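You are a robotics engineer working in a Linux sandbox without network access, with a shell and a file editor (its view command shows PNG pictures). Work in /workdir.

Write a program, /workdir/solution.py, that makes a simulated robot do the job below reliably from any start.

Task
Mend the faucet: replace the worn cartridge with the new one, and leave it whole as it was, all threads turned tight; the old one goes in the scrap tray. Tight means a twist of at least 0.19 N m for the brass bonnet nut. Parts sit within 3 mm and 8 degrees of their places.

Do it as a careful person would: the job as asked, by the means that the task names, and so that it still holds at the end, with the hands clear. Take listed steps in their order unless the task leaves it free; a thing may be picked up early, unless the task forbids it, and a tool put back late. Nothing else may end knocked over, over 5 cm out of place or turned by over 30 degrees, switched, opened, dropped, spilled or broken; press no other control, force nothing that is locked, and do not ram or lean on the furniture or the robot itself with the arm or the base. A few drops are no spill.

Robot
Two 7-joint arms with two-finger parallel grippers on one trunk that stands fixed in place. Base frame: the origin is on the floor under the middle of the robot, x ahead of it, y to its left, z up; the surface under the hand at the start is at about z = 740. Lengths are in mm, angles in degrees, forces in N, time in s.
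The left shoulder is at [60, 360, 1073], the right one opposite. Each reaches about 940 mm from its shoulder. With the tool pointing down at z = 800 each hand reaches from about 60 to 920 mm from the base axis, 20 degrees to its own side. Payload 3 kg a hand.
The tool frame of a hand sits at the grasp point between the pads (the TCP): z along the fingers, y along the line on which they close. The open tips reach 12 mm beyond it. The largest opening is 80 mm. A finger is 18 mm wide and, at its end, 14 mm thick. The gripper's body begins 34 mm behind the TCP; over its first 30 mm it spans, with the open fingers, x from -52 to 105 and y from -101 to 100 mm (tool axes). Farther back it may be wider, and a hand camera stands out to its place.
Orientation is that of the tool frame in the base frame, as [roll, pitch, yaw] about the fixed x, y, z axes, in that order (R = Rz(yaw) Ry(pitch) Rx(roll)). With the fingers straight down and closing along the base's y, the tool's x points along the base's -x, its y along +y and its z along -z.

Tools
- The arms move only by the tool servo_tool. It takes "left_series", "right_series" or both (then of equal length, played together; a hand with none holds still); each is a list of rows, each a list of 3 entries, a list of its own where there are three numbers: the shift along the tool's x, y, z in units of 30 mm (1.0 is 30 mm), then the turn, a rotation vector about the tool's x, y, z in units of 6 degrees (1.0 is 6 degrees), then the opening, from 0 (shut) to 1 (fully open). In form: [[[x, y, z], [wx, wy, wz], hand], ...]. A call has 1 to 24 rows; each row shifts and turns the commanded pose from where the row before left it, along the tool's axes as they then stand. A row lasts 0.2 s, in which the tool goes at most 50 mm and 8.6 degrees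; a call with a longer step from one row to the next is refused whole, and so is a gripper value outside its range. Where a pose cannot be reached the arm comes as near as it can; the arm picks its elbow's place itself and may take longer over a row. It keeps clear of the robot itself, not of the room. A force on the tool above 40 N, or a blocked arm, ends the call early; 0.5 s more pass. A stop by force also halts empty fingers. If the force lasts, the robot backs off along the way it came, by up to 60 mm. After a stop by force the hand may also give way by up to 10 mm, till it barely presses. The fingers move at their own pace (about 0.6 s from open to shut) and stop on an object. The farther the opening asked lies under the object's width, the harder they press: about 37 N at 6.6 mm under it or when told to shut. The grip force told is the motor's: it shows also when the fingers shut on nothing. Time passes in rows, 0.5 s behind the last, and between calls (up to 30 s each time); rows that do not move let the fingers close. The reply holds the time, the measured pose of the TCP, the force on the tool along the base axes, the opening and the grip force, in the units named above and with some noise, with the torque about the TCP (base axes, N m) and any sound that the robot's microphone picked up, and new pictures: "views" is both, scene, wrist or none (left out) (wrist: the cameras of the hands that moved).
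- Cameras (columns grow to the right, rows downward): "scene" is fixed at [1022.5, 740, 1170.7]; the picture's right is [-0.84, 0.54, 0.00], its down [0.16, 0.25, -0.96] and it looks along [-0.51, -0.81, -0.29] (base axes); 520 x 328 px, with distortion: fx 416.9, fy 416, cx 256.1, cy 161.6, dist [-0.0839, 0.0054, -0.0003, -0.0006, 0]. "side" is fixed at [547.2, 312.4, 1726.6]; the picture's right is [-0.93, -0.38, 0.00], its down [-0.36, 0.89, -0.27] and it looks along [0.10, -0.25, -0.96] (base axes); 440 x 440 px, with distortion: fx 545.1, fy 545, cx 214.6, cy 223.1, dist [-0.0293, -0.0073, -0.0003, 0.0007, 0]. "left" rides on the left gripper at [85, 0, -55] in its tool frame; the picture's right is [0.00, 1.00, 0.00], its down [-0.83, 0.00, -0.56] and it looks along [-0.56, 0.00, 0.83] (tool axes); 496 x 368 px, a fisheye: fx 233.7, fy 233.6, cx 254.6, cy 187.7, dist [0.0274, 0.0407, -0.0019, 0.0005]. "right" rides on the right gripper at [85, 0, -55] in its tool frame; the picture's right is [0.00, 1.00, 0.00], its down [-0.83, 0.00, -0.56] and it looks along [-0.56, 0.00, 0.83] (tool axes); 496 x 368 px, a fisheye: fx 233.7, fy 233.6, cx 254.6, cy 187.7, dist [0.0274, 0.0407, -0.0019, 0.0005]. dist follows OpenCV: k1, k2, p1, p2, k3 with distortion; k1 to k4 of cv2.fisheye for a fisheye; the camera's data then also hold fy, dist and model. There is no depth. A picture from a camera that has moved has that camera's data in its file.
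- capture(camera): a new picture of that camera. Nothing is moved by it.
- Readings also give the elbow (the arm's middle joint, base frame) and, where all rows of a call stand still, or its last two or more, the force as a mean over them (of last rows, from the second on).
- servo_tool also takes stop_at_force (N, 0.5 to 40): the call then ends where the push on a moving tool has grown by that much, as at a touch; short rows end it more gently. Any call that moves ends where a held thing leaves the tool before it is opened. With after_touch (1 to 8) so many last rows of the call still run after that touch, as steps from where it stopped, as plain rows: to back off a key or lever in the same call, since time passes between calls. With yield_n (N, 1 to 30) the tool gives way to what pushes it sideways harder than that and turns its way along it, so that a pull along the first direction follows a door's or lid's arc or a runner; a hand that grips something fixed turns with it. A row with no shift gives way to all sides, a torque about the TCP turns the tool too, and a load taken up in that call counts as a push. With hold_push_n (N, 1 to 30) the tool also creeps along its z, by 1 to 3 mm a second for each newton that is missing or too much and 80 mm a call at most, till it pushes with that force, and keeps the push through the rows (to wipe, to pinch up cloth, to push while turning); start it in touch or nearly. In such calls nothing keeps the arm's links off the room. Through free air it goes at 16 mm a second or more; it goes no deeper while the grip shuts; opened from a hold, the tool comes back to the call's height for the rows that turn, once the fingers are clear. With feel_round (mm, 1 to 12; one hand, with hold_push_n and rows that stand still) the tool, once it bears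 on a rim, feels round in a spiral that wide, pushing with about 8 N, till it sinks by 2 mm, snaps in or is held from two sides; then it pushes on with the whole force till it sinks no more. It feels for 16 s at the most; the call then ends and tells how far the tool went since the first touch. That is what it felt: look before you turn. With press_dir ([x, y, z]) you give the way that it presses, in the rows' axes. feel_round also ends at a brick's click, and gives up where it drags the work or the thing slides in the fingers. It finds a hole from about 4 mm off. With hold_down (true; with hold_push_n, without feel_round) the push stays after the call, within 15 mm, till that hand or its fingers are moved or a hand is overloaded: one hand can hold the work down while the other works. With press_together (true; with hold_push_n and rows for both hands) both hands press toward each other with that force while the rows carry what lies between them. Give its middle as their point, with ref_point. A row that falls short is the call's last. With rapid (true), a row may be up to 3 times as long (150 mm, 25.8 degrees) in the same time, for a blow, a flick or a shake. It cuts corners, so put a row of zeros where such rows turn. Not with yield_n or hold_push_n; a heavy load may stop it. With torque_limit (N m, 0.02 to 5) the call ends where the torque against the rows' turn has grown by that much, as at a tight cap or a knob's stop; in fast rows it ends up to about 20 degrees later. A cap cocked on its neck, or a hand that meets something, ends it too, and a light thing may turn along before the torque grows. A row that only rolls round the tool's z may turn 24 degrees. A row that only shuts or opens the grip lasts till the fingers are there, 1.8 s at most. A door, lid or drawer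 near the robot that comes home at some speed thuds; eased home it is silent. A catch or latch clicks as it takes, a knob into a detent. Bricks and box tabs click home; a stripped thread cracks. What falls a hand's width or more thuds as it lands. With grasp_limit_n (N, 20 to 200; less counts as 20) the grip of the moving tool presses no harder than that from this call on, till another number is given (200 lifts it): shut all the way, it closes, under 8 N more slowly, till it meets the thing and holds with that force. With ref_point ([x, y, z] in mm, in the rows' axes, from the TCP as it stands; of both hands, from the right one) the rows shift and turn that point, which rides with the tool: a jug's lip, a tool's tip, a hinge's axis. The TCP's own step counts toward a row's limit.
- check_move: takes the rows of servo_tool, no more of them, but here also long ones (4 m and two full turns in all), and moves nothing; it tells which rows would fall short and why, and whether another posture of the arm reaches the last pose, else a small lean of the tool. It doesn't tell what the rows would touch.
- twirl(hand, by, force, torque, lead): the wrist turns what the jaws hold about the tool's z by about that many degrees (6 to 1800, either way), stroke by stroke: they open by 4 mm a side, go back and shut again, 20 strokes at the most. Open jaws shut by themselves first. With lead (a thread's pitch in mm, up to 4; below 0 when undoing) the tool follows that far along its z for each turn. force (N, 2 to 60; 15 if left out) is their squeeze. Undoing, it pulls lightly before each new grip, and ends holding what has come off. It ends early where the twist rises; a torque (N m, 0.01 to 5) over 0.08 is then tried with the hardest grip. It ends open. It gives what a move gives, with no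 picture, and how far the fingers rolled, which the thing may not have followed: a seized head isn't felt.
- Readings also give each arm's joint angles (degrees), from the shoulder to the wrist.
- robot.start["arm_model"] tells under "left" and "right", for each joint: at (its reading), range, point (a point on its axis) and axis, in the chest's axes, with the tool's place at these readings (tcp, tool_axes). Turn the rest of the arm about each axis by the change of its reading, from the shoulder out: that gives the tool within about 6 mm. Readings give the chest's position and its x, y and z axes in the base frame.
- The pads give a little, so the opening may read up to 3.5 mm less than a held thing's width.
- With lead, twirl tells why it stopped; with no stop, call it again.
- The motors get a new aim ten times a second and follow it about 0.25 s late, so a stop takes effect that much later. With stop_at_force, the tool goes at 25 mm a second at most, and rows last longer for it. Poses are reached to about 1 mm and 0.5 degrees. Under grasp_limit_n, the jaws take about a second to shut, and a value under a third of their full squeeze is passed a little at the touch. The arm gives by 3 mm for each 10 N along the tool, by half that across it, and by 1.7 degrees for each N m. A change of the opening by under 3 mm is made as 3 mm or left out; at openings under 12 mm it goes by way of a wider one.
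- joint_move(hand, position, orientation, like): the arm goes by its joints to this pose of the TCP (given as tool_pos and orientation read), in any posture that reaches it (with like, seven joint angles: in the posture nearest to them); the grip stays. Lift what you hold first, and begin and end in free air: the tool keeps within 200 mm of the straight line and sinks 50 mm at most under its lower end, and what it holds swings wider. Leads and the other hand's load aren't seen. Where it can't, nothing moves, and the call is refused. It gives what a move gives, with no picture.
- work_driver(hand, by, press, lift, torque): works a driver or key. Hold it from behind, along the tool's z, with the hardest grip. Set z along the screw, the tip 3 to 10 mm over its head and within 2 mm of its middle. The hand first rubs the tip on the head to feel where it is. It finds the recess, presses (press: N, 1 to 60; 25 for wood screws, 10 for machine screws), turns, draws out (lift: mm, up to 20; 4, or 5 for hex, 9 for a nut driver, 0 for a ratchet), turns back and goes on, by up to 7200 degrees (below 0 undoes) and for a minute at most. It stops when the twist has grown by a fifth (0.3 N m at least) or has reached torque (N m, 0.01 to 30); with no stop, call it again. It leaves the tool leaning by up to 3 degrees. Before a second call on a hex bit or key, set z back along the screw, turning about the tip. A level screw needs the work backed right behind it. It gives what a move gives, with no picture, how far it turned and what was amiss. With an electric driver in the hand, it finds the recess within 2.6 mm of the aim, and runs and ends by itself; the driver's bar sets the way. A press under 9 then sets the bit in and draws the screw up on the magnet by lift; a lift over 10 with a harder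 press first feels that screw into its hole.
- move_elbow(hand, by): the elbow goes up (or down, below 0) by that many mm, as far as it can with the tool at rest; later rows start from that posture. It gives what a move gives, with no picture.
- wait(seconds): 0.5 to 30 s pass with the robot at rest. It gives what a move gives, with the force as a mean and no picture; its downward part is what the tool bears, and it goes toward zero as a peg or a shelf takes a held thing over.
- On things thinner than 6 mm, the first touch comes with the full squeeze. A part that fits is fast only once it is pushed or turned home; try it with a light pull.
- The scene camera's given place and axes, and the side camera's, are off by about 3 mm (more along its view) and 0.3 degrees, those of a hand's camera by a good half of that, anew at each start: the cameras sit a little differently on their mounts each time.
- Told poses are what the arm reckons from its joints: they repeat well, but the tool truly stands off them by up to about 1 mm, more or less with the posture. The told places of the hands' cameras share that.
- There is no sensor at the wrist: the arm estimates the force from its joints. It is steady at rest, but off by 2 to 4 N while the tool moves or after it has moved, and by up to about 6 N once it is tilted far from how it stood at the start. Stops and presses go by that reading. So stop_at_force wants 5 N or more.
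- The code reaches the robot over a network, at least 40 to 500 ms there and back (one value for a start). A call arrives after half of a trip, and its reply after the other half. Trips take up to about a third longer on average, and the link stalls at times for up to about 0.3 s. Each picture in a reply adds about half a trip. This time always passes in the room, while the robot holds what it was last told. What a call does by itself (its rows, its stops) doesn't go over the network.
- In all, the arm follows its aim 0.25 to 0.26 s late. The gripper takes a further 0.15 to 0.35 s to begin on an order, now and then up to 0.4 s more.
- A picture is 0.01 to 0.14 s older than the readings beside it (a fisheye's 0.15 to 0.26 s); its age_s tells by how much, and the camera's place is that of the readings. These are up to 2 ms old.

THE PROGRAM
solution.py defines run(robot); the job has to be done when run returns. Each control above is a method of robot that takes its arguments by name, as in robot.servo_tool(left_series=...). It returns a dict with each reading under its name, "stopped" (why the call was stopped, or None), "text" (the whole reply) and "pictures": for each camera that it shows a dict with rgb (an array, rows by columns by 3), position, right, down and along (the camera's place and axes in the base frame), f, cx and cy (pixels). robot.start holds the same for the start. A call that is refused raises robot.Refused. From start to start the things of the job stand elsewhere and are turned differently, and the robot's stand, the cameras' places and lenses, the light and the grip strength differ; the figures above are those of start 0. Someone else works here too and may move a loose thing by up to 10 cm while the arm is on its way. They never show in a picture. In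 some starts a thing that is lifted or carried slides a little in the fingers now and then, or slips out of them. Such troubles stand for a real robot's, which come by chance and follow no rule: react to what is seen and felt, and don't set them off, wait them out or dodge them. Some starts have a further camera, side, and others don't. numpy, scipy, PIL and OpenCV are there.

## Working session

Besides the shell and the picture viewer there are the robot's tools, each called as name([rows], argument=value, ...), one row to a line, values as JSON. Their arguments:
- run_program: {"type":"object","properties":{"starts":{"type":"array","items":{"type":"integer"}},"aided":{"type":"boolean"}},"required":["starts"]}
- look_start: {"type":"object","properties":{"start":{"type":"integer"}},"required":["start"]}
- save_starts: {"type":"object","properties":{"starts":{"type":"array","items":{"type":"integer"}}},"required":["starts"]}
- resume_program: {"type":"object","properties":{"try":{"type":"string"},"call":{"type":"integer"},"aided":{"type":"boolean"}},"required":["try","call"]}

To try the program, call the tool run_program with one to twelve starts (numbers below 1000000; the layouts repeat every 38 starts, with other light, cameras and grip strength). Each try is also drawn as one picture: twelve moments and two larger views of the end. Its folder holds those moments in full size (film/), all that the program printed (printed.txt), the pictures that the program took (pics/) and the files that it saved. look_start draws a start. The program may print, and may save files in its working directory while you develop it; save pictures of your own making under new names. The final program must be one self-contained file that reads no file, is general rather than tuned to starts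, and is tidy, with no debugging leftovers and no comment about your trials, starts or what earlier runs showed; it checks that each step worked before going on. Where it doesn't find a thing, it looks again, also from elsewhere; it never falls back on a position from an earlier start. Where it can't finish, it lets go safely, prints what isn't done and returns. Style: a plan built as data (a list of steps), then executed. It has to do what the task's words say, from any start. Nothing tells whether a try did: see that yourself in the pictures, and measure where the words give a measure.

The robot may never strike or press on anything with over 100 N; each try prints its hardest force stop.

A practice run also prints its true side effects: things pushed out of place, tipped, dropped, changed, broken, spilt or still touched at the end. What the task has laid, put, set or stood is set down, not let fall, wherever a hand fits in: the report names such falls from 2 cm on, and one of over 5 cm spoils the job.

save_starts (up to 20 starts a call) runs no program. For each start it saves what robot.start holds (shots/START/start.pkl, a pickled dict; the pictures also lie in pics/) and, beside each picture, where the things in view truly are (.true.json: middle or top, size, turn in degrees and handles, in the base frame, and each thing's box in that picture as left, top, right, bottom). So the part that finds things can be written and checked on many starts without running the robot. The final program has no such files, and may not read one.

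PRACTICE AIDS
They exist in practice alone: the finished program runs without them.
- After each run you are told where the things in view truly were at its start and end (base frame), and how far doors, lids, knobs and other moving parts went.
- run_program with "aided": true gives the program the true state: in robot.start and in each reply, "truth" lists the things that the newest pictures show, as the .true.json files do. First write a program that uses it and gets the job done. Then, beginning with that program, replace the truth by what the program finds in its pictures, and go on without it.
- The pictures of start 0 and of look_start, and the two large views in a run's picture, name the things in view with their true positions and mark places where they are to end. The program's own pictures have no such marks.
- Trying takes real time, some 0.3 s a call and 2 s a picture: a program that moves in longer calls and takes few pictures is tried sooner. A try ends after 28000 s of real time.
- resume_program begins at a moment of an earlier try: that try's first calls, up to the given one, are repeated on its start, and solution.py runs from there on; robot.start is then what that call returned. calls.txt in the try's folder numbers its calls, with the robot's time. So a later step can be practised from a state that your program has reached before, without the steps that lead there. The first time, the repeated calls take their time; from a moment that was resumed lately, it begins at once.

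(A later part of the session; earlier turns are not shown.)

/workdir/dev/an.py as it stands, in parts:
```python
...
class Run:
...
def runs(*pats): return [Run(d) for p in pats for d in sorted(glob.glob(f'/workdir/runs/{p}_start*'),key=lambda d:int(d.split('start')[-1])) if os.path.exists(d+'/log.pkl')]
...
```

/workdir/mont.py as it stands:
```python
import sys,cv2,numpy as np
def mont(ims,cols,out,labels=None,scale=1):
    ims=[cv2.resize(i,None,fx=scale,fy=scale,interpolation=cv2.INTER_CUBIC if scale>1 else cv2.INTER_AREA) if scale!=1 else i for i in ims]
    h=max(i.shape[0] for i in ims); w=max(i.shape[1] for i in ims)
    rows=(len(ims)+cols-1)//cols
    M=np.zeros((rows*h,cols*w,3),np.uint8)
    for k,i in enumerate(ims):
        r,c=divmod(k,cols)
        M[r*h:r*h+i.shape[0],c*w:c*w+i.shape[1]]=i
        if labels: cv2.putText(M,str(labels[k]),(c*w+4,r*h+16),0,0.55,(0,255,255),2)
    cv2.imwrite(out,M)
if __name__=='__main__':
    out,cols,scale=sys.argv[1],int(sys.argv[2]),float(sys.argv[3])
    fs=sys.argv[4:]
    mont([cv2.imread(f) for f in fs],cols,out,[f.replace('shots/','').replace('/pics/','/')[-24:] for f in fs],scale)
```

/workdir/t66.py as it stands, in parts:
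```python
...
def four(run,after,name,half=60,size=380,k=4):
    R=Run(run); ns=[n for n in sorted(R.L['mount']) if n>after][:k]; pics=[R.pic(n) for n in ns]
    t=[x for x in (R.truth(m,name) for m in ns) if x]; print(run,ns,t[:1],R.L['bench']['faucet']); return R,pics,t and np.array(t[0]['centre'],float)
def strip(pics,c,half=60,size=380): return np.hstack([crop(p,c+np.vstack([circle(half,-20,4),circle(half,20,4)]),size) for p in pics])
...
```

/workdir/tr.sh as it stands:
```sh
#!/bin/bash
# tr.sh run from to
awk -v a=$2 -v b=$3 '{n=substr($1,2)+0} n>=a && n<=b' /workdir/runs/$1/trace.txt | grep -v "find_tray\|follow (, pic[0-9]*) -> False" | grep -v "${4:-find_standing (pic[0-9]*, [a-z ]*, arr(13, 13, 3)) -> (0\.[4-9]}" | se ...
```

```bash
cd /workdir && cat > t78.py <<'E'
import sys; sys.path.insert(0,'/workdir/dev')
from an import *
r=Run(sys.argv[1])
for n in range(int(sys.argv[2]),int(sys.argv[3])+1):
    name,k,rep=r.L['calls'][n-1]
    side=r.L['side']
    rows=k.get(side+'_series')
    print(n,name,len(rows) if rows else k, rows[0] if rows else '')
    print('   ',rep.get(side+'_tool_pos'),rep.get(side+'_orientation'),rep.get(side+'_joint angles'),rep.get(side+'_elbow'),rep.get('stopped'))
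    print('   ',[l[:500] for l in rep['text'].split('\n') if not l.startswith(('left','right','chest','time_s','stopped','truth'))])
print(r.L['start']['arm_model'][side]['range'], side, r.L['bench']['faucet'], r.L['bench']['tray'])
E
python3 t78.py 080_start32 380 393
```

```text
380 servo_tool 1 [[-0.014086, -0.007274, 0.0], [0.0, 0.0, 0.0], 0.28125]
    [448.0, -72.2, 840.4] [-179.9, 0.1, -98.9] [139.0, -52.2, -105.9, 134.8, -69.7, 54.0, 0.6] [311.0, -473.0, 1248.9] None
    []
381 servo_tool 9 [[-0.008725, -0.004816, 0.140012], [-0.008326, 0.008341, 0.008326], 0.28125]
    [448.3, -71.3, 803.9] [180.0, 0.2, -98.9] [143.1, -54.6, -111.9, 133.3, -74.4, 51.6, 2.8] [326.2, -464.0, 1231.0] None
    []
382 servo_tool 1 [[0, 0, 0], [0, 0, 0], 0.0]
    [448.3, -71.4, 803.9] [180.0, 0.2, -98.9] [143.1, -54.6, -111.9, 133.3, -74.4, 51.6, 2.8] [326.2, -464.0, 1231.0] None
    []
383 servo_tool 24 [[0.0, 0.0, -0.305797], [0.0, 0.0, 0.0], 0.0]
    [560.2, 22.7, 860.3] [180.0, 0.1, -99.4] [160.4, -60.0, -112.1, 104.8, -63.5, 63.6, -7.7] [358.0, -385.1, 1203.9] None
    []
384 servo_tool 8 [[-0.112547, -0.095457, 0.278261], [0.0, 0.0, 0.002976], 0.0]
    [602.7, 57.7, 851.8] [179.8, 0.1, -99.6] [163.6, -90.2, -91.5, 89.4, -90.0, 88.3, -7.4] [386.0, -369.9, 1069.0] None
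    []
385 servo_tool 1 [[0, 0, 0], [0, 0, 0], 0.0]
    [602.7, 57.7, 851.9] [179.8, 0.1, -100.1] [163.6, -90.2, -91.6, 89.4, -90.0, 88.3, -6.9] [385.9, -370.1, 1070.0] None
    []
386 servo_tool 1 [[0, 0, 0], [0, 0, 0], 1.0]
    [602.7, 57.7, 851.8] [179.8, 0.1, -100.1] [163.6, -90.2, -91.6, 89.4, -90.0, 88.3, -6.9] [385.9, -370.1, 1070.0] None
    []
387 servo_tool 3 [[-0.0, 0.003227, -0.92444], [0.033333, 0.0, -5.8e-05], 1.0]
    [602.4, 58.2, 934.6] [-179.9, 0.2, -100.1] [163.8, -80.1, -90.2, 88.7, -80.2, 89.8, -7.5] [382.0, -368.1, 1127.0] None
    []
388 servo_tool 20 [[-0.04687, 0.055018, -0.006592], [-0.005883, 0.009734, 1.153159], 1.0]
    [603.2, 57.1, 934.8] [-179.8, 0.1, -103.7] [163.8, -77.4, -92.6, 88.8, -77.5, 87.7, -4.3] [380.1, -366.9, 1138.1] None
    []
389 servo_tool 19 [[-0.056086, 0.070086, -0.000539], [-0.031212, 0.003117, 1.225001], 1.0]
    [602.2, 57.5, 935.7] [-179.9, 0.2, -117.0] [163.7, -77.3, -92.5, 88.9, -77.4, 87.6, 9.1] [379.9, -368.1, 1139.0] None
    []
390 servo_tool 17 [[-0.043797, 0.089544, 0.001552], [-0.012457, 0.003302, 1.240545], 1.0]
    [600.6, 59.4, 936.0] [179.9, 0.4, -136.0] [163.8, -76.8, -92.9, 89.1, -76.9, 87.0, 28.2] [379.0, -367.1, 1141.0] None
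    []
391 servo_tool 15 [[-0.0137, 0.107783, 0.002848], [0.024618, 0.004085, 1.187627], 1.0]
    [597.0, 61.8, 936.6] [179.6, 0.3, -162.9] [163.8, -77.1, -92.5, 89.5, -77.1, 87.2, 55.7] [380.2, -367.0, 1139.9] None
    []
392 servo_tool 11 [[0.042671, 0.135353, 0.006648], [0.072595, 0.001299, 1.217191], 1.0]
    [597.1, 61.6, 936.2] [179.8, 0.8, -165.1] [163.7, -76.9, -92.7, 89.9, -77.4, 86.8, 58.1] [379.0, -368.0, 1140.9] None
    []
393 servo_tool 4 [[-0.013241, 0.00331, -0.948235], [0.033327, 1e-06, -0.000465], 1.0]
    [598.5, 60.7, 954.8] [179.8, 0.7, -165.6] [163.7, -74.7, -92.4, 89.2, -75.1, 87.3, 57.9] [376.8, -366.9, 1153.1] None
    []
[[-164.0, 164.0], [-99.0, 99.0], [-164.0, 164.0], [6.0, 174.0], [-164.0, 164.0], [-33.0, 179.0], [-209.0, 119.0]] right Place(foot=array([653.44, -96.08,   0.  ]), yaw=np.float64(44.87595864019594)) Place(foot=array([638.,  88., 740.]), yaw=24)
```

```bash
cd /workdir && cat > t79.py <<'E'
import sys; sys.path.insert(0,'/workdir/dev')
from an import *
r=Run(sys.argv[1]); side=r.L['side']; last=None
for n,(name,k,rep) in enumerate(r.L['calls'],1):
    j=rep.get(side+'_joint angles')
    if j is None: continue
    if last is None or abs(j[0]-last)>12 or name=='move_elbow':
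        print(n,name,rep.get(side+'_tool_pos'),rep.get(side+'_orientation'),j,rep.get(side+'_elbow')); last=j[0]
E
python3 t79.py 080_start32; grep -n "PRINT\|STEP" runs/080_start32/trace.txt | cut -c1-150; grep -n "STEP\|" /dev/null; python3 - <<'E'
import sys; sys.path.insert(0,'/workdir/dev')
from an import *
for r in runs('077','078','079','080'):
    side=r.L.get('side')
    if not side: continue
    J=np.array([c[2][side+'_joint angles'] for c in r.L['calls'] if side+'_joint angles' in c[2]])
    print(r.name,side,len(J),J.min(0).round(),J.max(0).round())
E
```

```text
1 servo_tool [525.5, -363.3, 1127.7] [180.0, -0.1, 180.0] [0.3, -16.3, -0.6, 127.9, -0.2, 68.5, -0.2] [50.0, -361.1, 1399.3]
13 servo_tool [652.1, -93.9, 1049.4] [180.0, 0.0, 19.3] [22.5, 18.6, 2.0, 96.8, -0.7, 64.6, -174.7] [224.1, -289.0, 1345.9]
19 servo_tool [653.2, -94.6, 934.8] [180.0, 0.1, -85.0] [37.8, 26.8, -15.3, 103.2, 9.0, 51.2, -76.6] [242.0, -245.9, 1319.0]
23 servo_tool [653.3, -93.9, 934.8] [-179.6, 0.1, 171.2] [52.4, 30.0, -31.8, 102.6, 18.8, 52.8, 21.4] [228.2, -213.0, 1312.2]
28 move_elbow [653.7, -96.3, 935.0] [179.9, -0.2, -111.1] [41.2, 27.3, -19.2, 103.1, 11.0, 51.7, -51.8] [239.0, -238.9, 1317.8]
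34 servo_tool [545.7, -60.1, 836.6] [-179.8, 0.0, -157.2] [55.0, 27.2, -22.7, 122.3, 18.1, 33.7, -3.4] [208.0, -204.1, 1318.9]
46 move_elbow [654.0, -96.0, 935.0] [179.8, -0.2, -111.0] [24.8, 26.1, -0.9, 103.0, 0.4, 51.2, -45.3] [254.1, -272.0, 1321.1]
62 move_elbow [653.0, -96.4, 934.4] [179.8, -0.1, -110.7] [21.3, 25.9, 3.0, 103.4, -1.7, 50.9, -44.3] [256.0, -279.1, 1321.0]
63 servo_tool [653.8, -95.6, 934.7] [180.0, -0.1, 123.9] [39.9, 27.1, -17.8, 103.1, 10.4, 51.4, 73.6] [240.0, -241.9, 1318.0]
68 servo_tool [654.2, -95.7, 845.1] [180.0, -0.1, 14.5] [-3.8, 39.3, 30.5, 103.3, -27.2, 44.7, -153.8] [317.1, -335.1, 1272.0]
72 servo_tool [653.6, -96.1, 847.7] [-179.9, 0.1, 123.7] [37.3, 35.2, -14.4, 104.1, 12.1, 42.2, 72.7] [269.1, -226.1, 1284.9]
76 servo_tool [653.6, -95.9, 846.7] [180.0, 0.1, 14.3] [-3.9, 39.2, 30.6, 103.2, -27.1, 45.1, -153.7] [317.0, -335.0, 1272.9]
80 servo_tool [653.6, -96.6, 848.1] [179.8, -0.3, 123.9] [36.8, 35.0, -13.9, 104.4, 12.3, 42.0, 72.2] [270.1, -228.0, 1286.2]
84 servo_tool [653.8, -95.9, 847.8] [179.9, 0.0, 14.4] [-3.7, 39.0, 30.5, 103.3, -26.9, 45.1, -153.8] [316.0, -335.1, 1274.1]
88 servo_tool [652.7, -96.2, 850.0] [179.9, 0.0, 123.7] [37.1, 34.7, -14.2, 104.6, 12.0, 42.0, 72.8] [268.0, -228.1, 1287.0]
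92 servo_tool [653.6, -95.8, 849.4] [179.8, 0.1, 14.7] [-4.7, 39.2, 31.6, 103.1, -27.9, 45.7, -153.6] [316.9, -337.8, 1272.9]
96 servo_tool [653.3, -95.8, 851.0] [179.7, 0.1, 124.1] [37.2, 34.7, -14.3, 104.5, 12.1, 41.9, 72.3] [268.1, -228.0, 1287.0]
100 servo_tool [653.8, -95.8, 850.4] [179.9, -0.2, 14.4] [-4.6, 38.9, 31.4, 103.4, -27.7, 45.3, -153.3] [316.0, -337.2, 1275.1]
103 servo_tool [497.9, -132.4, 807.0] [-179.9, 0.0, -70.6] [10.0, 21.3, 15.4, 137.8, -14.7, 22.2, -71.5] [242.0, -305.9, 1338.8]
104 servo_tool [497.2, -133.0, 807.3] [-180.0, 0.0, 134.3] [41.6, 20.8, -12.5, 137.9, 11.8, 22.2, 64.6] [212.0, -249.1, 1339.9]
113 move_elbow [653.8, -94.7, 934.6] [-179.7, -0.1, -110.9] [30.1, 26.1, -6.6, 103.3, 3.4, 50.7, -47.1] [249.0, -261.8, 1321.0]
128 servo_tool [510.7, -5.5, 934.9] [180.0, 0.0, -141.8] [44.4, 14.4, -6.4, 121.4, 2.2, 44.4, -1.5] [179.0, -256.0, 1359.0]
132 servo_tool [653.7, -95.8, 935.4] [-179.8, -0.1, -110.8] [25.8, 25.9, -2.0, 103.4, 0.8, 50.6, -45.7] [252.0, -270.1, 1321.1]
133 move_elbow [654.0, -96.3, 935.4] [-179.7, -0.1, -111.0] [25.8, 25.8, -2.0, 103.5, 0.8, 50.5, -45.4] [252.0, -270.0, 1322.1]
143 servo_tool [624.0, 22.3, 935.2] [180.0, 0.0, 124.0] [51.6, 32.9, -20.7, 94.5, 13.6, 55.1, 82.1] [229.9, -193.1, 1296.0]
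145 servo_tool [606.7, -39.8, 934.8] [-179.7, -0.1, -149.8] [37.0, 23.6, -7.1, 107.3, 3.4, 49.4, -2.0] [227.0, -246.9, 1330.0]
147 servo_tool [669.1, -55.1, 934.8] [-179.9, 0.1, -63.4] [22.0, 31.2, 5.3, 94.9, -3.2, 54.0, -88.1] [274.1, -265.0, 1301.1]
155 servo_tool [553.2, -19.7, 935.4] [180.0, -0.1, -145.3] [38.0, 18.1, -3.5, 115.5, 1.4, 46.5, -1.1] [202.1, -254.9, 1347.9]
157 servo_tool [564.9, 42.7, 934.9] [-179.8, 0.0, 128.8] [52.4, 26.2, -15.3, 104.1, 8.6, 51.1, 84.4] [206.1, -206.0, 1321.1]
161 servo_tool [645.6, -16.9, 1050.0] [180.0, 0.0, -149.8] [34.8, 24.2, -5.4, 88.3, 2.3, 67.6, -1.2] [232.9, -250.0, 1327.1]
165 servo_tool [646.3, -16.6, 1050.5] [-180.0, -0.1, 30.2] [14.9, 25.3, 19.0, 88.2, -8.6, 67.9, -174.8] [251.9, -281.0, 1325.1]
167 servo_tool [710.4, 106.9, 934.5] [-180.0, 0.1, 35.8] [29.9, 64.8, 15.4, 37.2, -14.2, 79.2, -176.5] [326.1, -181.3, 1135.0]
173 servo_tool [688.7, 135.5, 934.5] [-179.9, -0.2, 128.1] [43.3, 64.6, -13.7, 37.3, 12.7, 79.1, 86.8] [306.2, -154.8, 1135.9]
179 servo_tool [748.0, 49.7, 935.0] [179.8, -0.2, -59.2] [28.1, 64.6, 7.2, 36.7, -6.8, 79.2, -88.3] [338.0, -200.0, 1135.1]
183 servo_tool [814.6, -190.0, 996.7] [-180.0, -0.3, 13.0] [6.4, 49.2, 11.3, 55.6, -8.8, 75.6, -176.9] [348.0, -311.1, 1218.0]
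187 servo_tool [763.4, -201.3, 934.3] [180.0, 0.0, -167.2] [25.2, 39.8, -16.3, 82.2, 12.0, 59.8, -6.4] [307.9, -269.1, 1265.2]
205 servo_tool [735.1, 69.6, 935.3] [-179.9, 0.2, 122.6] [39.0, 64.6, -17.0, 37.8, 15.4, 79.2, 85.9] [323.1, -177.9, 1136.9]
211 servo_tool [782.2, -15.7, 935.1] [179.8, -0.2, -64.9] [25.5, 63.7, 0.0, 37.9, -0.2, 78.6, -89.5] [348.8, -222.0, 1139.1]
223 servo_tool [653.4, 53.5, 1049.5] [179.8, 0.0, 124.9] [52.1, 35.8, -24.6, 73.3, 14.7, 73.8, 82.7] [238.1, -186.9, 1285.0]
227 servo_tool [653.6, 54.0, 1050.4] [-180.0, -0.1, -55.1] [32.3, 33.8, 3.7, 73.1, -2.2, 73.1, -88.9] [264.0, -225.0, 1289.9]
237 servo_tool [670.2, 158.6, 935.2] [-179.9, 0.1, 130.4] [45.5, 64.9, -13.8, 36.7, 12.6, 79.4, 86.7] [299.0, -146.1, 1134.9]
241 servo_tool [748.0, 49.0, 934.6] [179.9, -0.1, -149.2] [32.2, 64.0, -4.0, 37.5, 3.7, 78.6, -1.0] [333.9, -193.9, 1136.9]
247 servo_tool [657.6, 12.4, 935.0] [180.0, 0.0, 31.9] [18.7, 36.5, 16.5, 87.7, -11.5, 57.5, -173.6] [291.0, -257.0, 1280.0]
251 servo_tool [581.6, -34.7, 935.2] [-179.8, 0.0, -147.9] [42.1, 20.7, -10.7, 112.0, 4.8, 47.7, -3.4] [210.0, -246.1, 1340.1]
253 servo_tool [595.4, 27.1, 935.1] [180.0, -0.2, 126.1] [55.6, 29.7, -22.5, 100.2, 14.0, 52.9, 81.1] [211.9, -194.1, 1310.1]
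261 servo_tool [503.2, -95.9, 1050.0] [-179.8, 0.1, 30.9] [73.5, -5.5, -42.0, 126.5, -4.1, 57.7, -177.0] [121.8, -346.0, 1392.9]
263 servo_tool [760.9, -285.2, 1016.5] [179.9, -0.1, 6.1] [39.0, 38.7, -44.6, 82.2, 27.7, 70.4, -194.7] [286.0, -251.9, 1283.0]
265 servo_tool [720.4, -334.1, 1029.3] [179.9, 0.1, -87.7] [52.4, 39.2, -64.4, 93.2, 37.0, 71.7, -111.6] [258.0, -224.8, 1295.0]
267 servo_tool [670.9, -294.5, 934.4] [-179.8, 0.3, -173.6] [68.3, 51.5, -74.0, 108.4, 55.2, 66.0, -33.4] [230.1, -146.0, 1252.0]
279 servo_tool [795.5, -45.3, 934.8] [180.0, -0.3, 23.1] [35.7, 66.2, -33.2, 39.2, 30.6, 79.8, -187.9] [344.2, -211.0, 1136.9]
283 servo_tool [774.4, -54.6, 935.0] [-179.7, -0.1, -156.7] [48.4, 63.3, -50.6, 55.8, 44.7, 77.6, -15.7] [311.2, -174.2, 1168.2]
287 servo_tool [590.6, 5.9, 935.5] [-179.9, 0.0, -114.1] [78.5, 36.5, -50.6, 103.2, 33.4, 56.5, -51.7] [168.0, -147.0, 1296.0]
292 servo_tool [491.0, -94.9, 934.5] [179.9, 3.7, -120.1] [104.1, 12.1, -72.2, 136.9, 21.9, 38.1, -44.5] [113.9, -252.9, 1377.1]
295 servo_tool [495.3, -86.9, 805.2] [-180.0, 4.3, -120.1] [78.5, 31.5, -41.7, 132.5, 51.3, 28.2, -64.8] [157.2, -158.0, 1310.0]
301 servo_tool [490.7, -94.9, 935.1] [180.0, 4.0, -120.0] [104.4, 11.5, -72.4, 137.2, 21.4, 37.6, -44.2] [114.0, -256.1, 1378.1]
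304 servo_tool [458.8, -109.4, 934.6] [179.8, 0.0, -147.9] [124.3, 15.6, -91.2, 141.1, 24.0, 41.8, -17.4] [81.1, -245.0, 1377.8]
306 servo_tool [521.4, -122.7, 934.6] [179.7, -0.2, -63.1] [86.6, 12.8, -59.4, 132.1, 16.1, 42.7, -101.1] [137.0, -253.0, 1372.3]
308 servo_tool [535.4, -61.4, 935.0] [-179.8, -0.2, 32.4] [70.5, 16.0, -39.2, 123.7, 14.8, 44.5, -190.6] [159.0, -237.1, 1359.0]
310 servo_tool [496.3, -85.1, 935.2] [-179.9, 0.0, -119.9] [103.3, 18.4, -71.3, 132.4, 25.2, 44.3, -45.7] [107.0, -220.0, 1363.9]
311 servo_tool [496.5, -85.8, 847.1] [-179.9, 0.0, -119.9] [87.8, 29.2, -53.0, 131.9, 40.7, 36.7, -56.1] [133.0, -165.1, 1323.9]
314 servo_tool [495.7, -84.8, 934.1] [-179.9, 0.0, -119.8] [102.8, 18.1, -70.7, 132.5, 24.8, 44.0, -45.5] [108.0, -221.9, 1365.1]
318 servo_tool [461.2, -84.3, 805.6] [180.0, 0.1, -99.8] [83.7, 29.2, -43.8, 136.3, 44.5, 29.0, -77.0] [139.0, -161.1, 1319.9]
324 servo_tool [461.9, -84.2, 934.3] [-179.9, -0.4, -100.2] [109.6, 7.3, -74.7, 138.6, 10.5, 40.2, -52.7] [114.0, -275.0, 1383.9]
325 servo_tool [499.1, -58.1, 935.5] [-179.9, 0.3, 34.3] [80.2, 12.2, -46.0, 129.4, 12.9, 43.1, -188.9] [139.1, -249.1, 1369.9]
327 servo_tool [487.3, -121.1, 934.9] [-179.8, 0.1, -60.6] [93.3, 4.6, -63.9, 138.5, 6.7, 39.4, -95.1] [130.0, -293.9, 1385.0]
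334 servo_tool [459.0, -82.7, 935.0] [-180.0, 0.1, 168.2] [79.8, 2.1, -44.9, 139.2, 2.2, 39.3, 45.1] [130.0, -300.9, 1387.1]
339 servo_tool [460.2, -82.9, 934.1] [179.7, 28.0, 167.9] [114.4, -4.9, -79.0, 145.8, -61.3, 28.3, 100.2] [137.9, -337.1, 1389.0]
340 servo_tool [459.6, -82.5, 934.1] [180.0, -0.3, 167.9] [129.5, -23.2, -95.2, 137.2, -32.9, 45.8, 70.3] [206.9, -409.1, 1360.1]
343 servo_tool [447.6, -71.6, 935.1] [179.7, -56.0, -19.7] [145.0, -28.0, -92.7, 145.5, -98.7, 75.9, -41.5] [231.9, -380.1, 1349.9]
346 servo_tool [447.1, -71.6, 934.9] [-179.9, 0.2, -19.9] [129.6, -56.0, -88.4, 134.5, -63.3, 67.8, -80.8] [290.0, -508.0, 1251.0]
348 servo_tool [447.3, -71.2, 935.1] [-179.8, -56.0, -20.0] [145.1, -26.7, -92.9, 145.6, -98.4, 74.6, -41.1] [227.0, -376.0, 1352.7]
351 servo_tool [447.9, -71.5, 805.1] [179.4, -56.2, -19.7] [160.0, -58.3, -112.8, 141.9, -122.2, 96.3, -35.1] [354.0, -386.0, 1211.9]
358 servo_tool [407.9, -56.4, 934.7] [179.8, 0.3, -19.8] [133.5, -81.8, -82.1, 136.6, -78.4, 89.5, -69.6] [334.1, -529.0, 1128.8]
383 servo_tool [560.2, 22.7, 860.3] [180.0, 0.1, -99.4] [160.4, -60.0, -112.1, 104.8, -63.5, 63.6, -7.7] [358.0, -385.1, 1203.9]
1:[0] STEP find the faucet, the tray and the new cartridge
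29:[26] STEP take off the lever
65:[43] STEP take off the dome
92:[59] STEP unscrew the nut
164:[110] STEP take off the ring
180:[121] PRINT SLIP ring [546.  23. 789.] inland 74 thuds 0
181:[121] PRINT While trying to take off the ring: slip.
192:[131] PRINT   rests 6 mm off, tilt 179 z 745
193:[131] STEP take off the ring
194:[131] STEP put the worn cartridge in the tray
208:[140] PRINT SLIP worn cartridge [646. -16. 897.] inland 172 thuds 1
209:[140] PRINT While trying to put the worn cartridge in the tray: slip.
344:[286] PRINT   rests 59 mm off, tilt 89 z 758
466:[366] STEP put the worn cartridge in the tray
538:[385] PRINT SLIP worn cartridge [603.  58. 852.] inland 90 thuds 0
539:[385] PRINT While trying to put the worn cartridge in the tray: slip.
545:[388] PRINT While trying to put the worn cartridge in the tray: the arm was stopped (out of reach).
549:[389] PRINT While trying to put the worn cartridge in the tray: the arm was stopped (out of reach).
553:[390] PRINT While trying to put the worn cartridge in the tray: the arm was stopped (out of reach).
557:[391] PRINT While trying to put the worn cartridge in the tray: the arm was stopped (out of reach).
561:[392] PRINT While trying to put the worn cartridge in the tray: the arm was stopped (out of reach).
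563:[393] PRINT While letting go: the arm was stopped (out of reach).
564:[393] PRINT Not done: put the worn cartridge in the tray; push in the new cartridge; put the ring back; put the nut back; tighten the nut; push th
077_start152 right 365 [   3.  -24.  -64.   82.  -15.   12. -183.] [113.  56.  18. 149.  42.  94. 104.]
077_start156 right 309 [ -19.   -6.  -11.   42.  -35.   21. -172.] [ 39.  67.  39. 129.  10.  88.  89.]
077_start161 left 266 [ -10.  -13.  -25.   76.  -32.   22. -178.] [ 70.  57.  48. 133.  22.  74.  85.]
077_start163 left 273 [  -8.  -24.  -34.   69.  -40.   17. -179.] [ 78.  58.  60. 142.  29.  92.  91.]
078_start99 left 278 [  -4.   -9.  -28.   65.  -30.   15. -178.] [ 57.  64.  36. 143.  25.  71.  89.]
078_start128 right 323 [   3.  -24.  -43.   81.  -23.   13. -180.] [ 68.  51.  27. 148.  28.  92.  91.]
078_start129 right 305 [   3.  -24.  -44.   52.  -11.   12. -176.] [ 73.  69.  13. 135.  34.  92.  76.]
078_start135 right 271 [ -23.  -17.  -25.   46.  -35.   20. -178.] [ 46.  74.  54. 139.  23.  77.  91.]
078_start136 left 332 [  -5.  -12.  -22.   45.  -31.   24. -173.] [ 56.  75.  35. 132.  18.  75.  89.]
078_start141 right 293 [ -13.  -21.  -15.   71.  -36.   20. -171.] [ 38.  59.  50. 131.  11.  77.  90.]
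078_start144 right 369 [ -16.  -24.  -39.   35.  -80.   12. -180.] [ 72.  72.  69. 157.  24.  92. 102.]
078_start150 right 264 [ -27.  -19.   -8.   52.  -42.   13. -173.] [ 35.  70.  52. 144.   3.  71. 106.]
078_start153 right 270 [ -21.   -3.  -15.   46.  -31.   30. -168.] [ 43.  73.  40. 119.  13.  84.  84.]
078_start155 left 300 [ -19.  -16.  -10.   46.  -39.   20. -163.] [ 41.  74.  46. 135.   8.  75.  90.]
078_start165 right 297 [  -3.  -24.  -40.   58.  -15.   19. -176.] [ 59.  65.  17. 132.  32.  91.  79.]
078_start167 right 324 [  -1.  -28.  -47.   52.  -18.   19. -180.] [ 59.  69.  19. 139.  33.  91.  87.]
079_start0 right 454 [-138.  -83.  -37.   31. -103.  -33. -209.] [ 66.  58. 149. 165.  88. 103. 112.]
079_start2 left 300 [  -8.    6.  -19.   77.  -34.   20. -168.] [ 52.  56.  37. 134.  16.  68.  84.]
079_start5 left 192 [ -11.  -12.  -14.   52.  -38.   23. -177.] [ 49.  72.  42. 141.  11.  73.  92.]
079_start7 right 378 [ -48.  -78. -146.   74.  -82.    1. -186.] [150.  68.  46. 164.  54.  91. 118.]
079_start8 right 294 [ -22.  -24.  -11.   37.  -35.   20. -177.] [ 40.  68.  54. 148.   9.  81.  94.]
079_start12 right 411 [ -23.  -87. -132.   54. -110.  -19. -183.] [164.  66.  55. 160.  64. 117. 119.]
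079_start19 left 246 [  -9.   -5.  -25.   70.  -31.   22. -172.] [ 63.  57.  35. 130.  21.  67.  90.]
079_start31 left 367 [  -6.  -24.  -14.   36. -134.   18. -172.] [ 60.  78.  50. 130.  23. 115.  92.]
080_start0 right 110 [   5.  -24.  -63.   36.  -18.   18. -188.] [ 74.  70.  19. 143.  45.  91.  87.]
080_start4 right 345 [ -32.   -4.  -13.   29. -143.  -20. -172.] [ 44.  82.  51. 137.  61. 127.  93.]
080_start6 right 280 [   7.  -24.  -40.   40.  -21.   16. -184.] [ 67.  64.  23. 149.  34.  92.  90.]
080_start11 left 94 [ -14.  -24.  -25.   99.  -50.   17. -177.] [ 76.  47.  69. 140.  20.  91.  94.]
080_start15 right 341 [ -20.  -19.  -26.   52.  -53.   14. -175.] [ 49.  68.  50. 142.  24.  85.  89.]
080_start16 right 295 [   6.   -7.  -37.   50.  -14.   22. -179.] [ 66.  71.  24. 138.  27.  73.  89.]
080_start32 right 275 [ -12.  -90. -115.   36. -127.  -10. -195.] [164.  72.  37. 148.  64. 105. 119.]
080_start35 right 110 [ -20.  -13.  -15.   36.  -33.   31. -174.] [ 37.  67.  51. 133.  11.  85.  91.]
```

```bash
cd /workdir && ./tr.sh 080_start35 48 130 | grep -v "   mv" | cut -c1-190; cat t66.py | head -40
```

```text
[49] > grip (, dome)
[51] > set_down (, )
[51] best_pose (, dome, 28) -> ([ 796.93 -166.38  778.  ], 150.12, 0.00)
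[53] PRINT SLIP dome [ 746. -150.  936.] inland 230 thuds 0
[53] PRINT While trying to take off the dome: slip.
[54] > stand_up (, dome)
[54] > locate (, dome)
[62] TRUTH dome [772.0, -70.0, 768.0] tilt 90
[62] find_lying ((pic56, pic58, pic60, pic62), dome, (0, 18, 90, 162, 180)) -> (0.20, Pose([770.17 -70.19 767.89] tilt89 top>-23 x[-0.04 -0.04  1.  ])) 14.3s
[62] find_lying ((pic56, pic58, pic60, pic62), dome, range(0, 61, 15)) -> (0.15, Pose([ 674.91 -139.74  849.62] tilt44 top>-112 x[0.32 0.64 0.7 ])) 3.7s
[70] TRUTH dome [772.0, -70.0, 768.0] tilt 90
[70] find_lying ((pic64, pic66, pic68, pic70), dome, (0, 18, 90, 162, 180)) -> (0.23, Pose([763.93 -69.66 769.73] tilt95 top>159 x[-0.08  0.05  1.  ])) 3.4s
[78] TRUTH dome [772.0, -70.0, 768.0] tilt 90
[78] find_lying ((pic72, pic74, pic76, pic78), dome, (0, 18, 90, 162, 180)) -> (0.28, Pose([ 761.56 -103.8   772.21] tilt92 top>-45 x[-0.02 -0.07  1.  ])) 42.1s
[78] find_lying ((pic72, pic74, pic76, pic78), dome, range(0, 61, 15)) -> (0.16, Pose([ 696.93 -152.68  839.84] tilt61 top>-43 x[-0.42  0.25  0.87])) 4.3s
[86] TRUTH dome [772.0, -70.0, 768.0] tilt 90
[86] find_lying ((pic80, pic82, pic84, pic86), dome, (0, 18, 90, 162, 180)) -> (0.17, Pose([ 737.58 -144.88  787.16] tilt87 top>136 x[ 0.04 -0.03  1.  ])) 2.5s
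[86] find_lying ((pic72, pic74, pic76, pic78), dome, (0, 18, 90, 162, 180)) -> (0.26, Pose([737.5  -41.34 768.14] tilt90 top>-46 x[-0.03 -0.01  1.  ])) 39.3s
[86] find_lying ((pic72, pic74, pic76, pic78), dome, range(0, 61, 15)) -> (0.16, Pose([ 696.93 -152.68  839.84] tilt61 top>-43 x[-0.42  0.25  0.87])) 4.3s
[94] TRUTH dome [772.0, -70.0, 768.0] tilt 90
[94] find_lying ((pic88, pic90, pic92, pic94), dome, (0, 18, 90, 162, 180)) -> (0.20, Pose([742.06 -38.13 770.59] tilt89 top>133 x[ 0.01 -0.01  1.  ])) 2.9s
[94] find_lying ((pic72, pic74, pic76, pic78), dome, (0, 18, 90, 162, 180)) -> (0.24, Pose([710.26 -78.46 784.04] tilt90 top>-44 x[-0.05 -0.05  1.  ])) 42.3s
[94] find_lying ((pic72, pic74, pic76, pic78), dome, range(0, 61, 15)) -> (0.16, Pose([ 696.93 -152.68  839.84] tilt61 top>-43 x[-0.42  0.25  0.87])) 4.1s
[102] TRUTH dome [772.0, -70.0, 768.0] tilt 90
[102] find_lying ((pic96, pic98, pic100, pic102), dome, (0, 18, 90, 162, 180)) -> (0.22, Pose([ 741.93 -126.1   779.46] tilt89 top>-42 x[-0.16 -0.16  0.97])) 2.3s
[110] TRUTH dome [772.0, -70.0, 768.0] tilt 90
[110] find_lying ((pic104, pic106, pic108, pic110), dome, (0, 18, 90, 162, 180)) -> (0.30, Pose([ 879.74 -254.87  768.55] tilt88 top>-35 x[-0.04 -0.01  1.  ])) 41.2s
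[110] find_lying ((pic104, pic106, pic108, pic110), dome, range(0, 61, 15)) -> (0.00, Pose([ 690.77 -129.18  826.93] tilt9 top>-142 x[-0.37  0.93  0.05])) 4.9s
[118] TRUTH dome [772.0, -70.0, 768.0] tilt 90
[118] find_lying ((pic112, pic114, pic116, pic118), dome, (0, 18, 90, 162, 180)) -> (0.22, Pose([ 873.53 -248.66  771.86] tilt93 top>134 x[-0.1  -0.03  0.99])) 3.6s
[118] find_lying ((pic104, pic106, pic108, pic110), dome, (0, 18, 90, 162, 180)) -> (0.28, Pose([965.49  91.48 770.8 ] tilt157 top>-143 x[-0.61 -0.69  0.39])) 40.2s
[118] find_lying ((pic104, pic106, pic108, pic110), dome, range(0, 61, 15)) -> (0.00, Pose([ 690.77 -129.18  826.93] tilt9 top>-142 x[-0.37  0.93  0.05])) 4.8s
[126] TRUTH dome [772.0, -70.0, 768.0] tilt 90
[126] find_lying ((pic120, pic122, pic124, pic126), dome, (0, 18, 90, 162, 180)) -> (0.28, Pose([1014.53  136.39  771.59] tilt161 top>-127 x[-0.62 -0.72  0.33])) 2.8s
[126] find_lying ((pic104, pic106, pic108, pic110), dome, (0, 18, 90, 162, 180)) -> (0.26, Pose([ 935.19 -156.41  770.92] tilt97 top>131 x[-0.03  0.15  0.99])) 40.8s
[126] find_lying ((pic104, pic106, pic108, pic110), dome, range(0, 61, 15)) -> (0.00, Pose([ 690.77 -129.18  826.93] tilt9 top>-142 x[-0.37  0.93  0.05])) 4.5s
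import sys,time; sys.path.insert(0,'dev')
from an import *
def four(run,after,name,half=60,size=380,k=4):
    R=Run(run); ns=[n for n in sorted(R.L['mount']) if n>after][:k]; pics=[R.pic(n) for n in ns]
    t=[x for x in (R.truth(m,name) for m in ns) if x]; print(run,ns,t[:1],R.L['bench']['faucet']); return R,pics,t and np.array(t[0]['centre'],float)
def strip(pics,c,half=60,size=380): return np.hstack([crop(p,c+np.vstack([circle(half,-20,4),circle(half,20,4)]),size) for p in pics])
if __name__=='__main__':
    R,pics,c=four('073_start18',73,'dome'); a=strip(pics,c,50)
    R,pics,c=four('073_start24',124,'nut'); b=strip(pics,c,50)
    R,pics,c=four('073_start9',343,'ring'); d=strip(pics,np.array([700,140,754.]) if not len(c) else c,70)
    cv2.imwrite('view/c1.png',np.vstack([a,b,d]))
```

```bash
cd /workdir && cat > t80.py <<'E'
from t66 import *
R,pics,c=four('080_start35',54,'dome'); a=strip(pics,c,50)
R,pics,c=four('080_start35',62,'dome'); b=strip(pics,c,50)
R,pics,c=four('080_start35',70,'dome'); d=strip(pics,c,50)
cv2.imwrite('view/c1.png',np.vstack([a,b,d]))
E
python3 t80.py
```

```text
080_start35 [56, 58, 60, 62] [{'name': 'chrome dome', 'centre': [772.0, -70.0, 768.0], 'size': [55.0, 55.0, 48.0], 'yaw': -23.0, 'tilt': 90, 'foot_top_z': [731.0, 804.0]}] Place(foot=array([ 688.93, -130.38,    0.  ]), yaw=np.float64(45.11593150186951))
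080_start35 [64, 66, 68, 70] [{'name': 'chrome dome', 'centre': [772.0, -70.0, 768.0], 'size': [55.0, 55.0, 48.0], 'yaw': -23.0, 'tilt': 90, 'foot_top_z': [731.0, 804.0]}] Place(foot=array([ 688.93, -130.38,    0.  ]), yaw=np.float64(45.11593150186951))
080_start35 [72, 74, 76, 78] [{'name': 'chrome dome', 'centre': [772.0, -70.0, 768.0], 'size': [55.0, 55.0, 48.0], 'yaw': -23.0, 'tilt': 90, 'foot_top_z': [731.0, 804.0]}] Place(foot=array([ 688.93, -130.38,    0.  ]), yaw=np.float64(45.11593150186951))
```

View /workdir/view/c1.png

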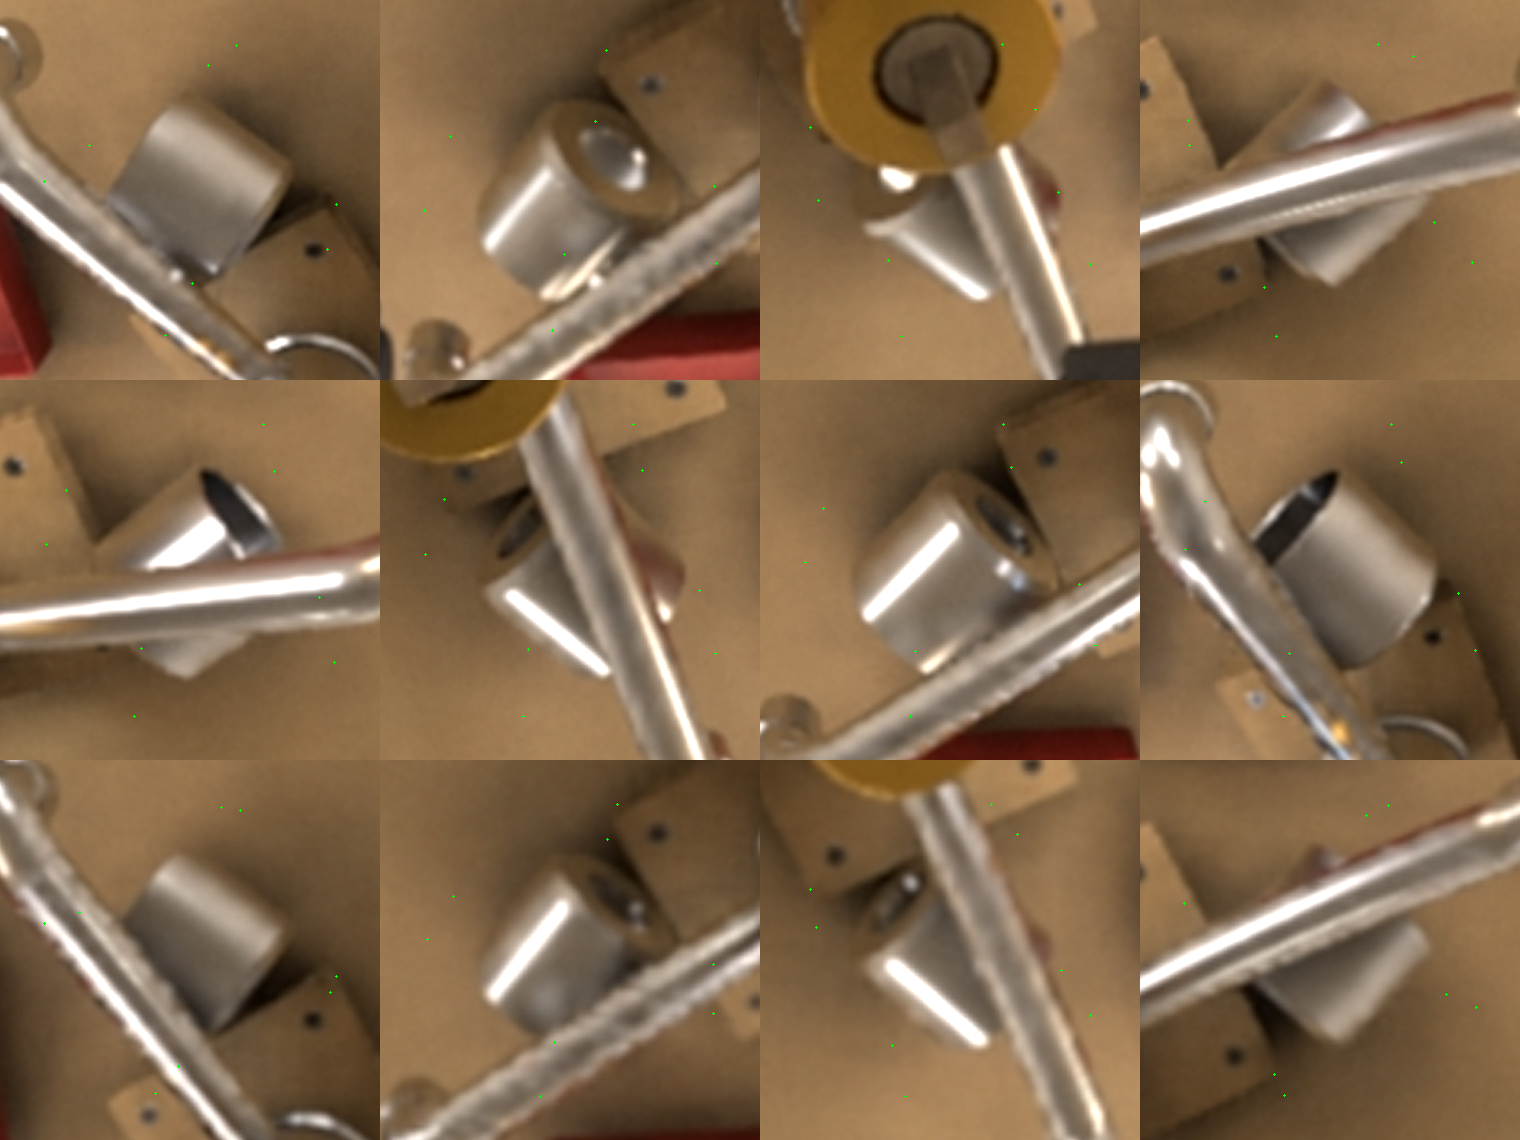

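```bash
cd /workdir && cat > solution.py <<'E'
import numpy as np
def run(robot):
    def show(tag,r): print(tag,r.get('time_s'),r['right_tool_pos'],r['right_orientation'],r['right_joint angles'],r['right_elbow'],r.get('stopped'),[l[:300] for l in r['text'].split('\n') if not l.startswith(('left','right','chest','time_s','stopped','truth'))])
    show('start',robot.start)
    r=robot.servo_tool(right_series=[[[0,0,-1],[0,0,0],1]]*4); show('up',r)
    for like in ([35,30,0,100,0,55,-45],):
        try:
            r=robot.joint_move(hand='right',position=list(r['right_tool_pos']),orientation=list(r['right_orientation']),like=like); show('jm',r)
        except robot.Refused as e: print('refused',e)
    try:
        r=robot.joint_move(hand='right',position=[500,-300,1150],orientation=[180,0,180],like=[10,10,0,110,0,60,0]); show('jm2',r)
    except robot.Refused as e: print('refused',e)
E
```

```text
(no output)
```

resume_program(try="080_start32", call=388)

```text
start 32: the program ran to its end; ended at 1258 s after 3 calls; force stops 0; side effects: none; picture: runs/081_start32/film.png
truly, at the start (base frame, mm): new cartridge middle [567.0, -198.0, 777.0], turned -175.0 degrees; faucet lever middle [679.0, -70.0, 879.0], turned -135.0 degrees; chrome dome middle [654.0, -95.0, 834.0], turned -135.0 degrees; scrap tray top [638.0, 77.0, 744.0], turned -153.0 degrees; scrap tray middle [638.0, 77.0, 752.0], turned -153.0 degrees; blue liner tile middle [781.0, 215.0, 748.0], turned -45.0 degrees
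truly, at the end (base frame, mm): new cartridge middle [567.0, -198.0, 777.0], turned -175.0 degrees; limit ring middle [550.0, 19.0, 744.0], turned -121.0 degrees; faucet lever middle [543.0, -41.0, 760.0], turned -169.0 degrees; brass bonnet nut middle [497.0, -136.0, 761.0], turned 154.0 degrees; chrome dome middle [786.0, -84.0, 764.0], turned -75.0 degrees; worn cartridge middle [618.0, 105.0, 760.0], turned -52.0 degrees; scrap tray top [637.0, 87.0, 744.0], turned -158.0 degrees
start 1248.8 [603.1, 57.1, 934.6] [-179.8, 0.1, -103.7] [163.8, -77.4, -92.6, 88.8, -77.5, 87.7, -4.3] [379.9, -367.0, 1138.2] None []
up 1250.0 [604.1, 56.0, 965.8] [-179.9, 0.2, -103.7] [163.8, -77.3, -88.9, 87.6, -77.5, 91.4, -4.6] [378.9, -367.2, 1143.9] None []
jm 1255.3 [604.5, 56.3, 966.3] [-179.9, 0.2, -103.8] [36.5, 29.5, 1.1, 92.6, -0.5, 57.7, -38.5] [242.1, -224.0, 1306.9] None []
jm2 1257.7 [499.4, -300.2, 1150.0] [-179.9, 0.1, -180.0] [9.1, -20.8, -1.2, 128.9, -0.5, 71.9, 8.2] [25.1, -367.0, 1397.9] None []
```

```bash
cd /workdir && ls runs/081_start32 runs/081_start32/film && cat dev/ed.py && cat dev/lost.py | head -40
```

```text
runs/081_start32:
calls.txt
film
film.png
printed.txt
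solution.py

runs/081_start32/film:
00_0s.png
01_35s.png
02_76s.png
03_104s.png
04_149s.png
05_213s.png
06_308s.png
07_504s.png
08_779s.png
09_936s.png
10_1122s.png
11_1258s.png
class Ed:
    def __init__(s,f='/workdir/dev/core.py'): s.f=f; s.s=open(f).read()
    def rep(s,a,b,cnt=1):
        assert s.s.count(a)==cnt,(a,s.s.count(a))
        s.s=s.s.replace(a,b)
    def between(s,a,b,new):
        assert s.s.count(a)==1,(a,s.s.count(a))
        i=s.s.index(a); j=s.s.index(b,i+1); s.s=s.s[:i]+new+s.s[j:]
    def save(s): compile(s.s,s.f,'exec'); open(s.f,'w').write(s.s)
"""Dev test: goes on from a moment at which a part has just been lost, with the knowledge of an earlier snapshot."""
import numpy as np, core as C, wrap as W
def run(robot,snap,part,last=None,steps=None):
    restore=W.restore
    def r(proxy,run,call):
        state,words=restore(proxy,run,call); arm=state['arm']; arm.reply=robot.start; arm.aim_here(); arm.opening=80.
        state['bench'].places.pop(part,None); state['hold']=None; state['missing']={part:arm.pos if last is None else np.array(last,float)}
        return state,words
    W.restore=r
    W.run(robot,resume=snap,steps=steps)
```

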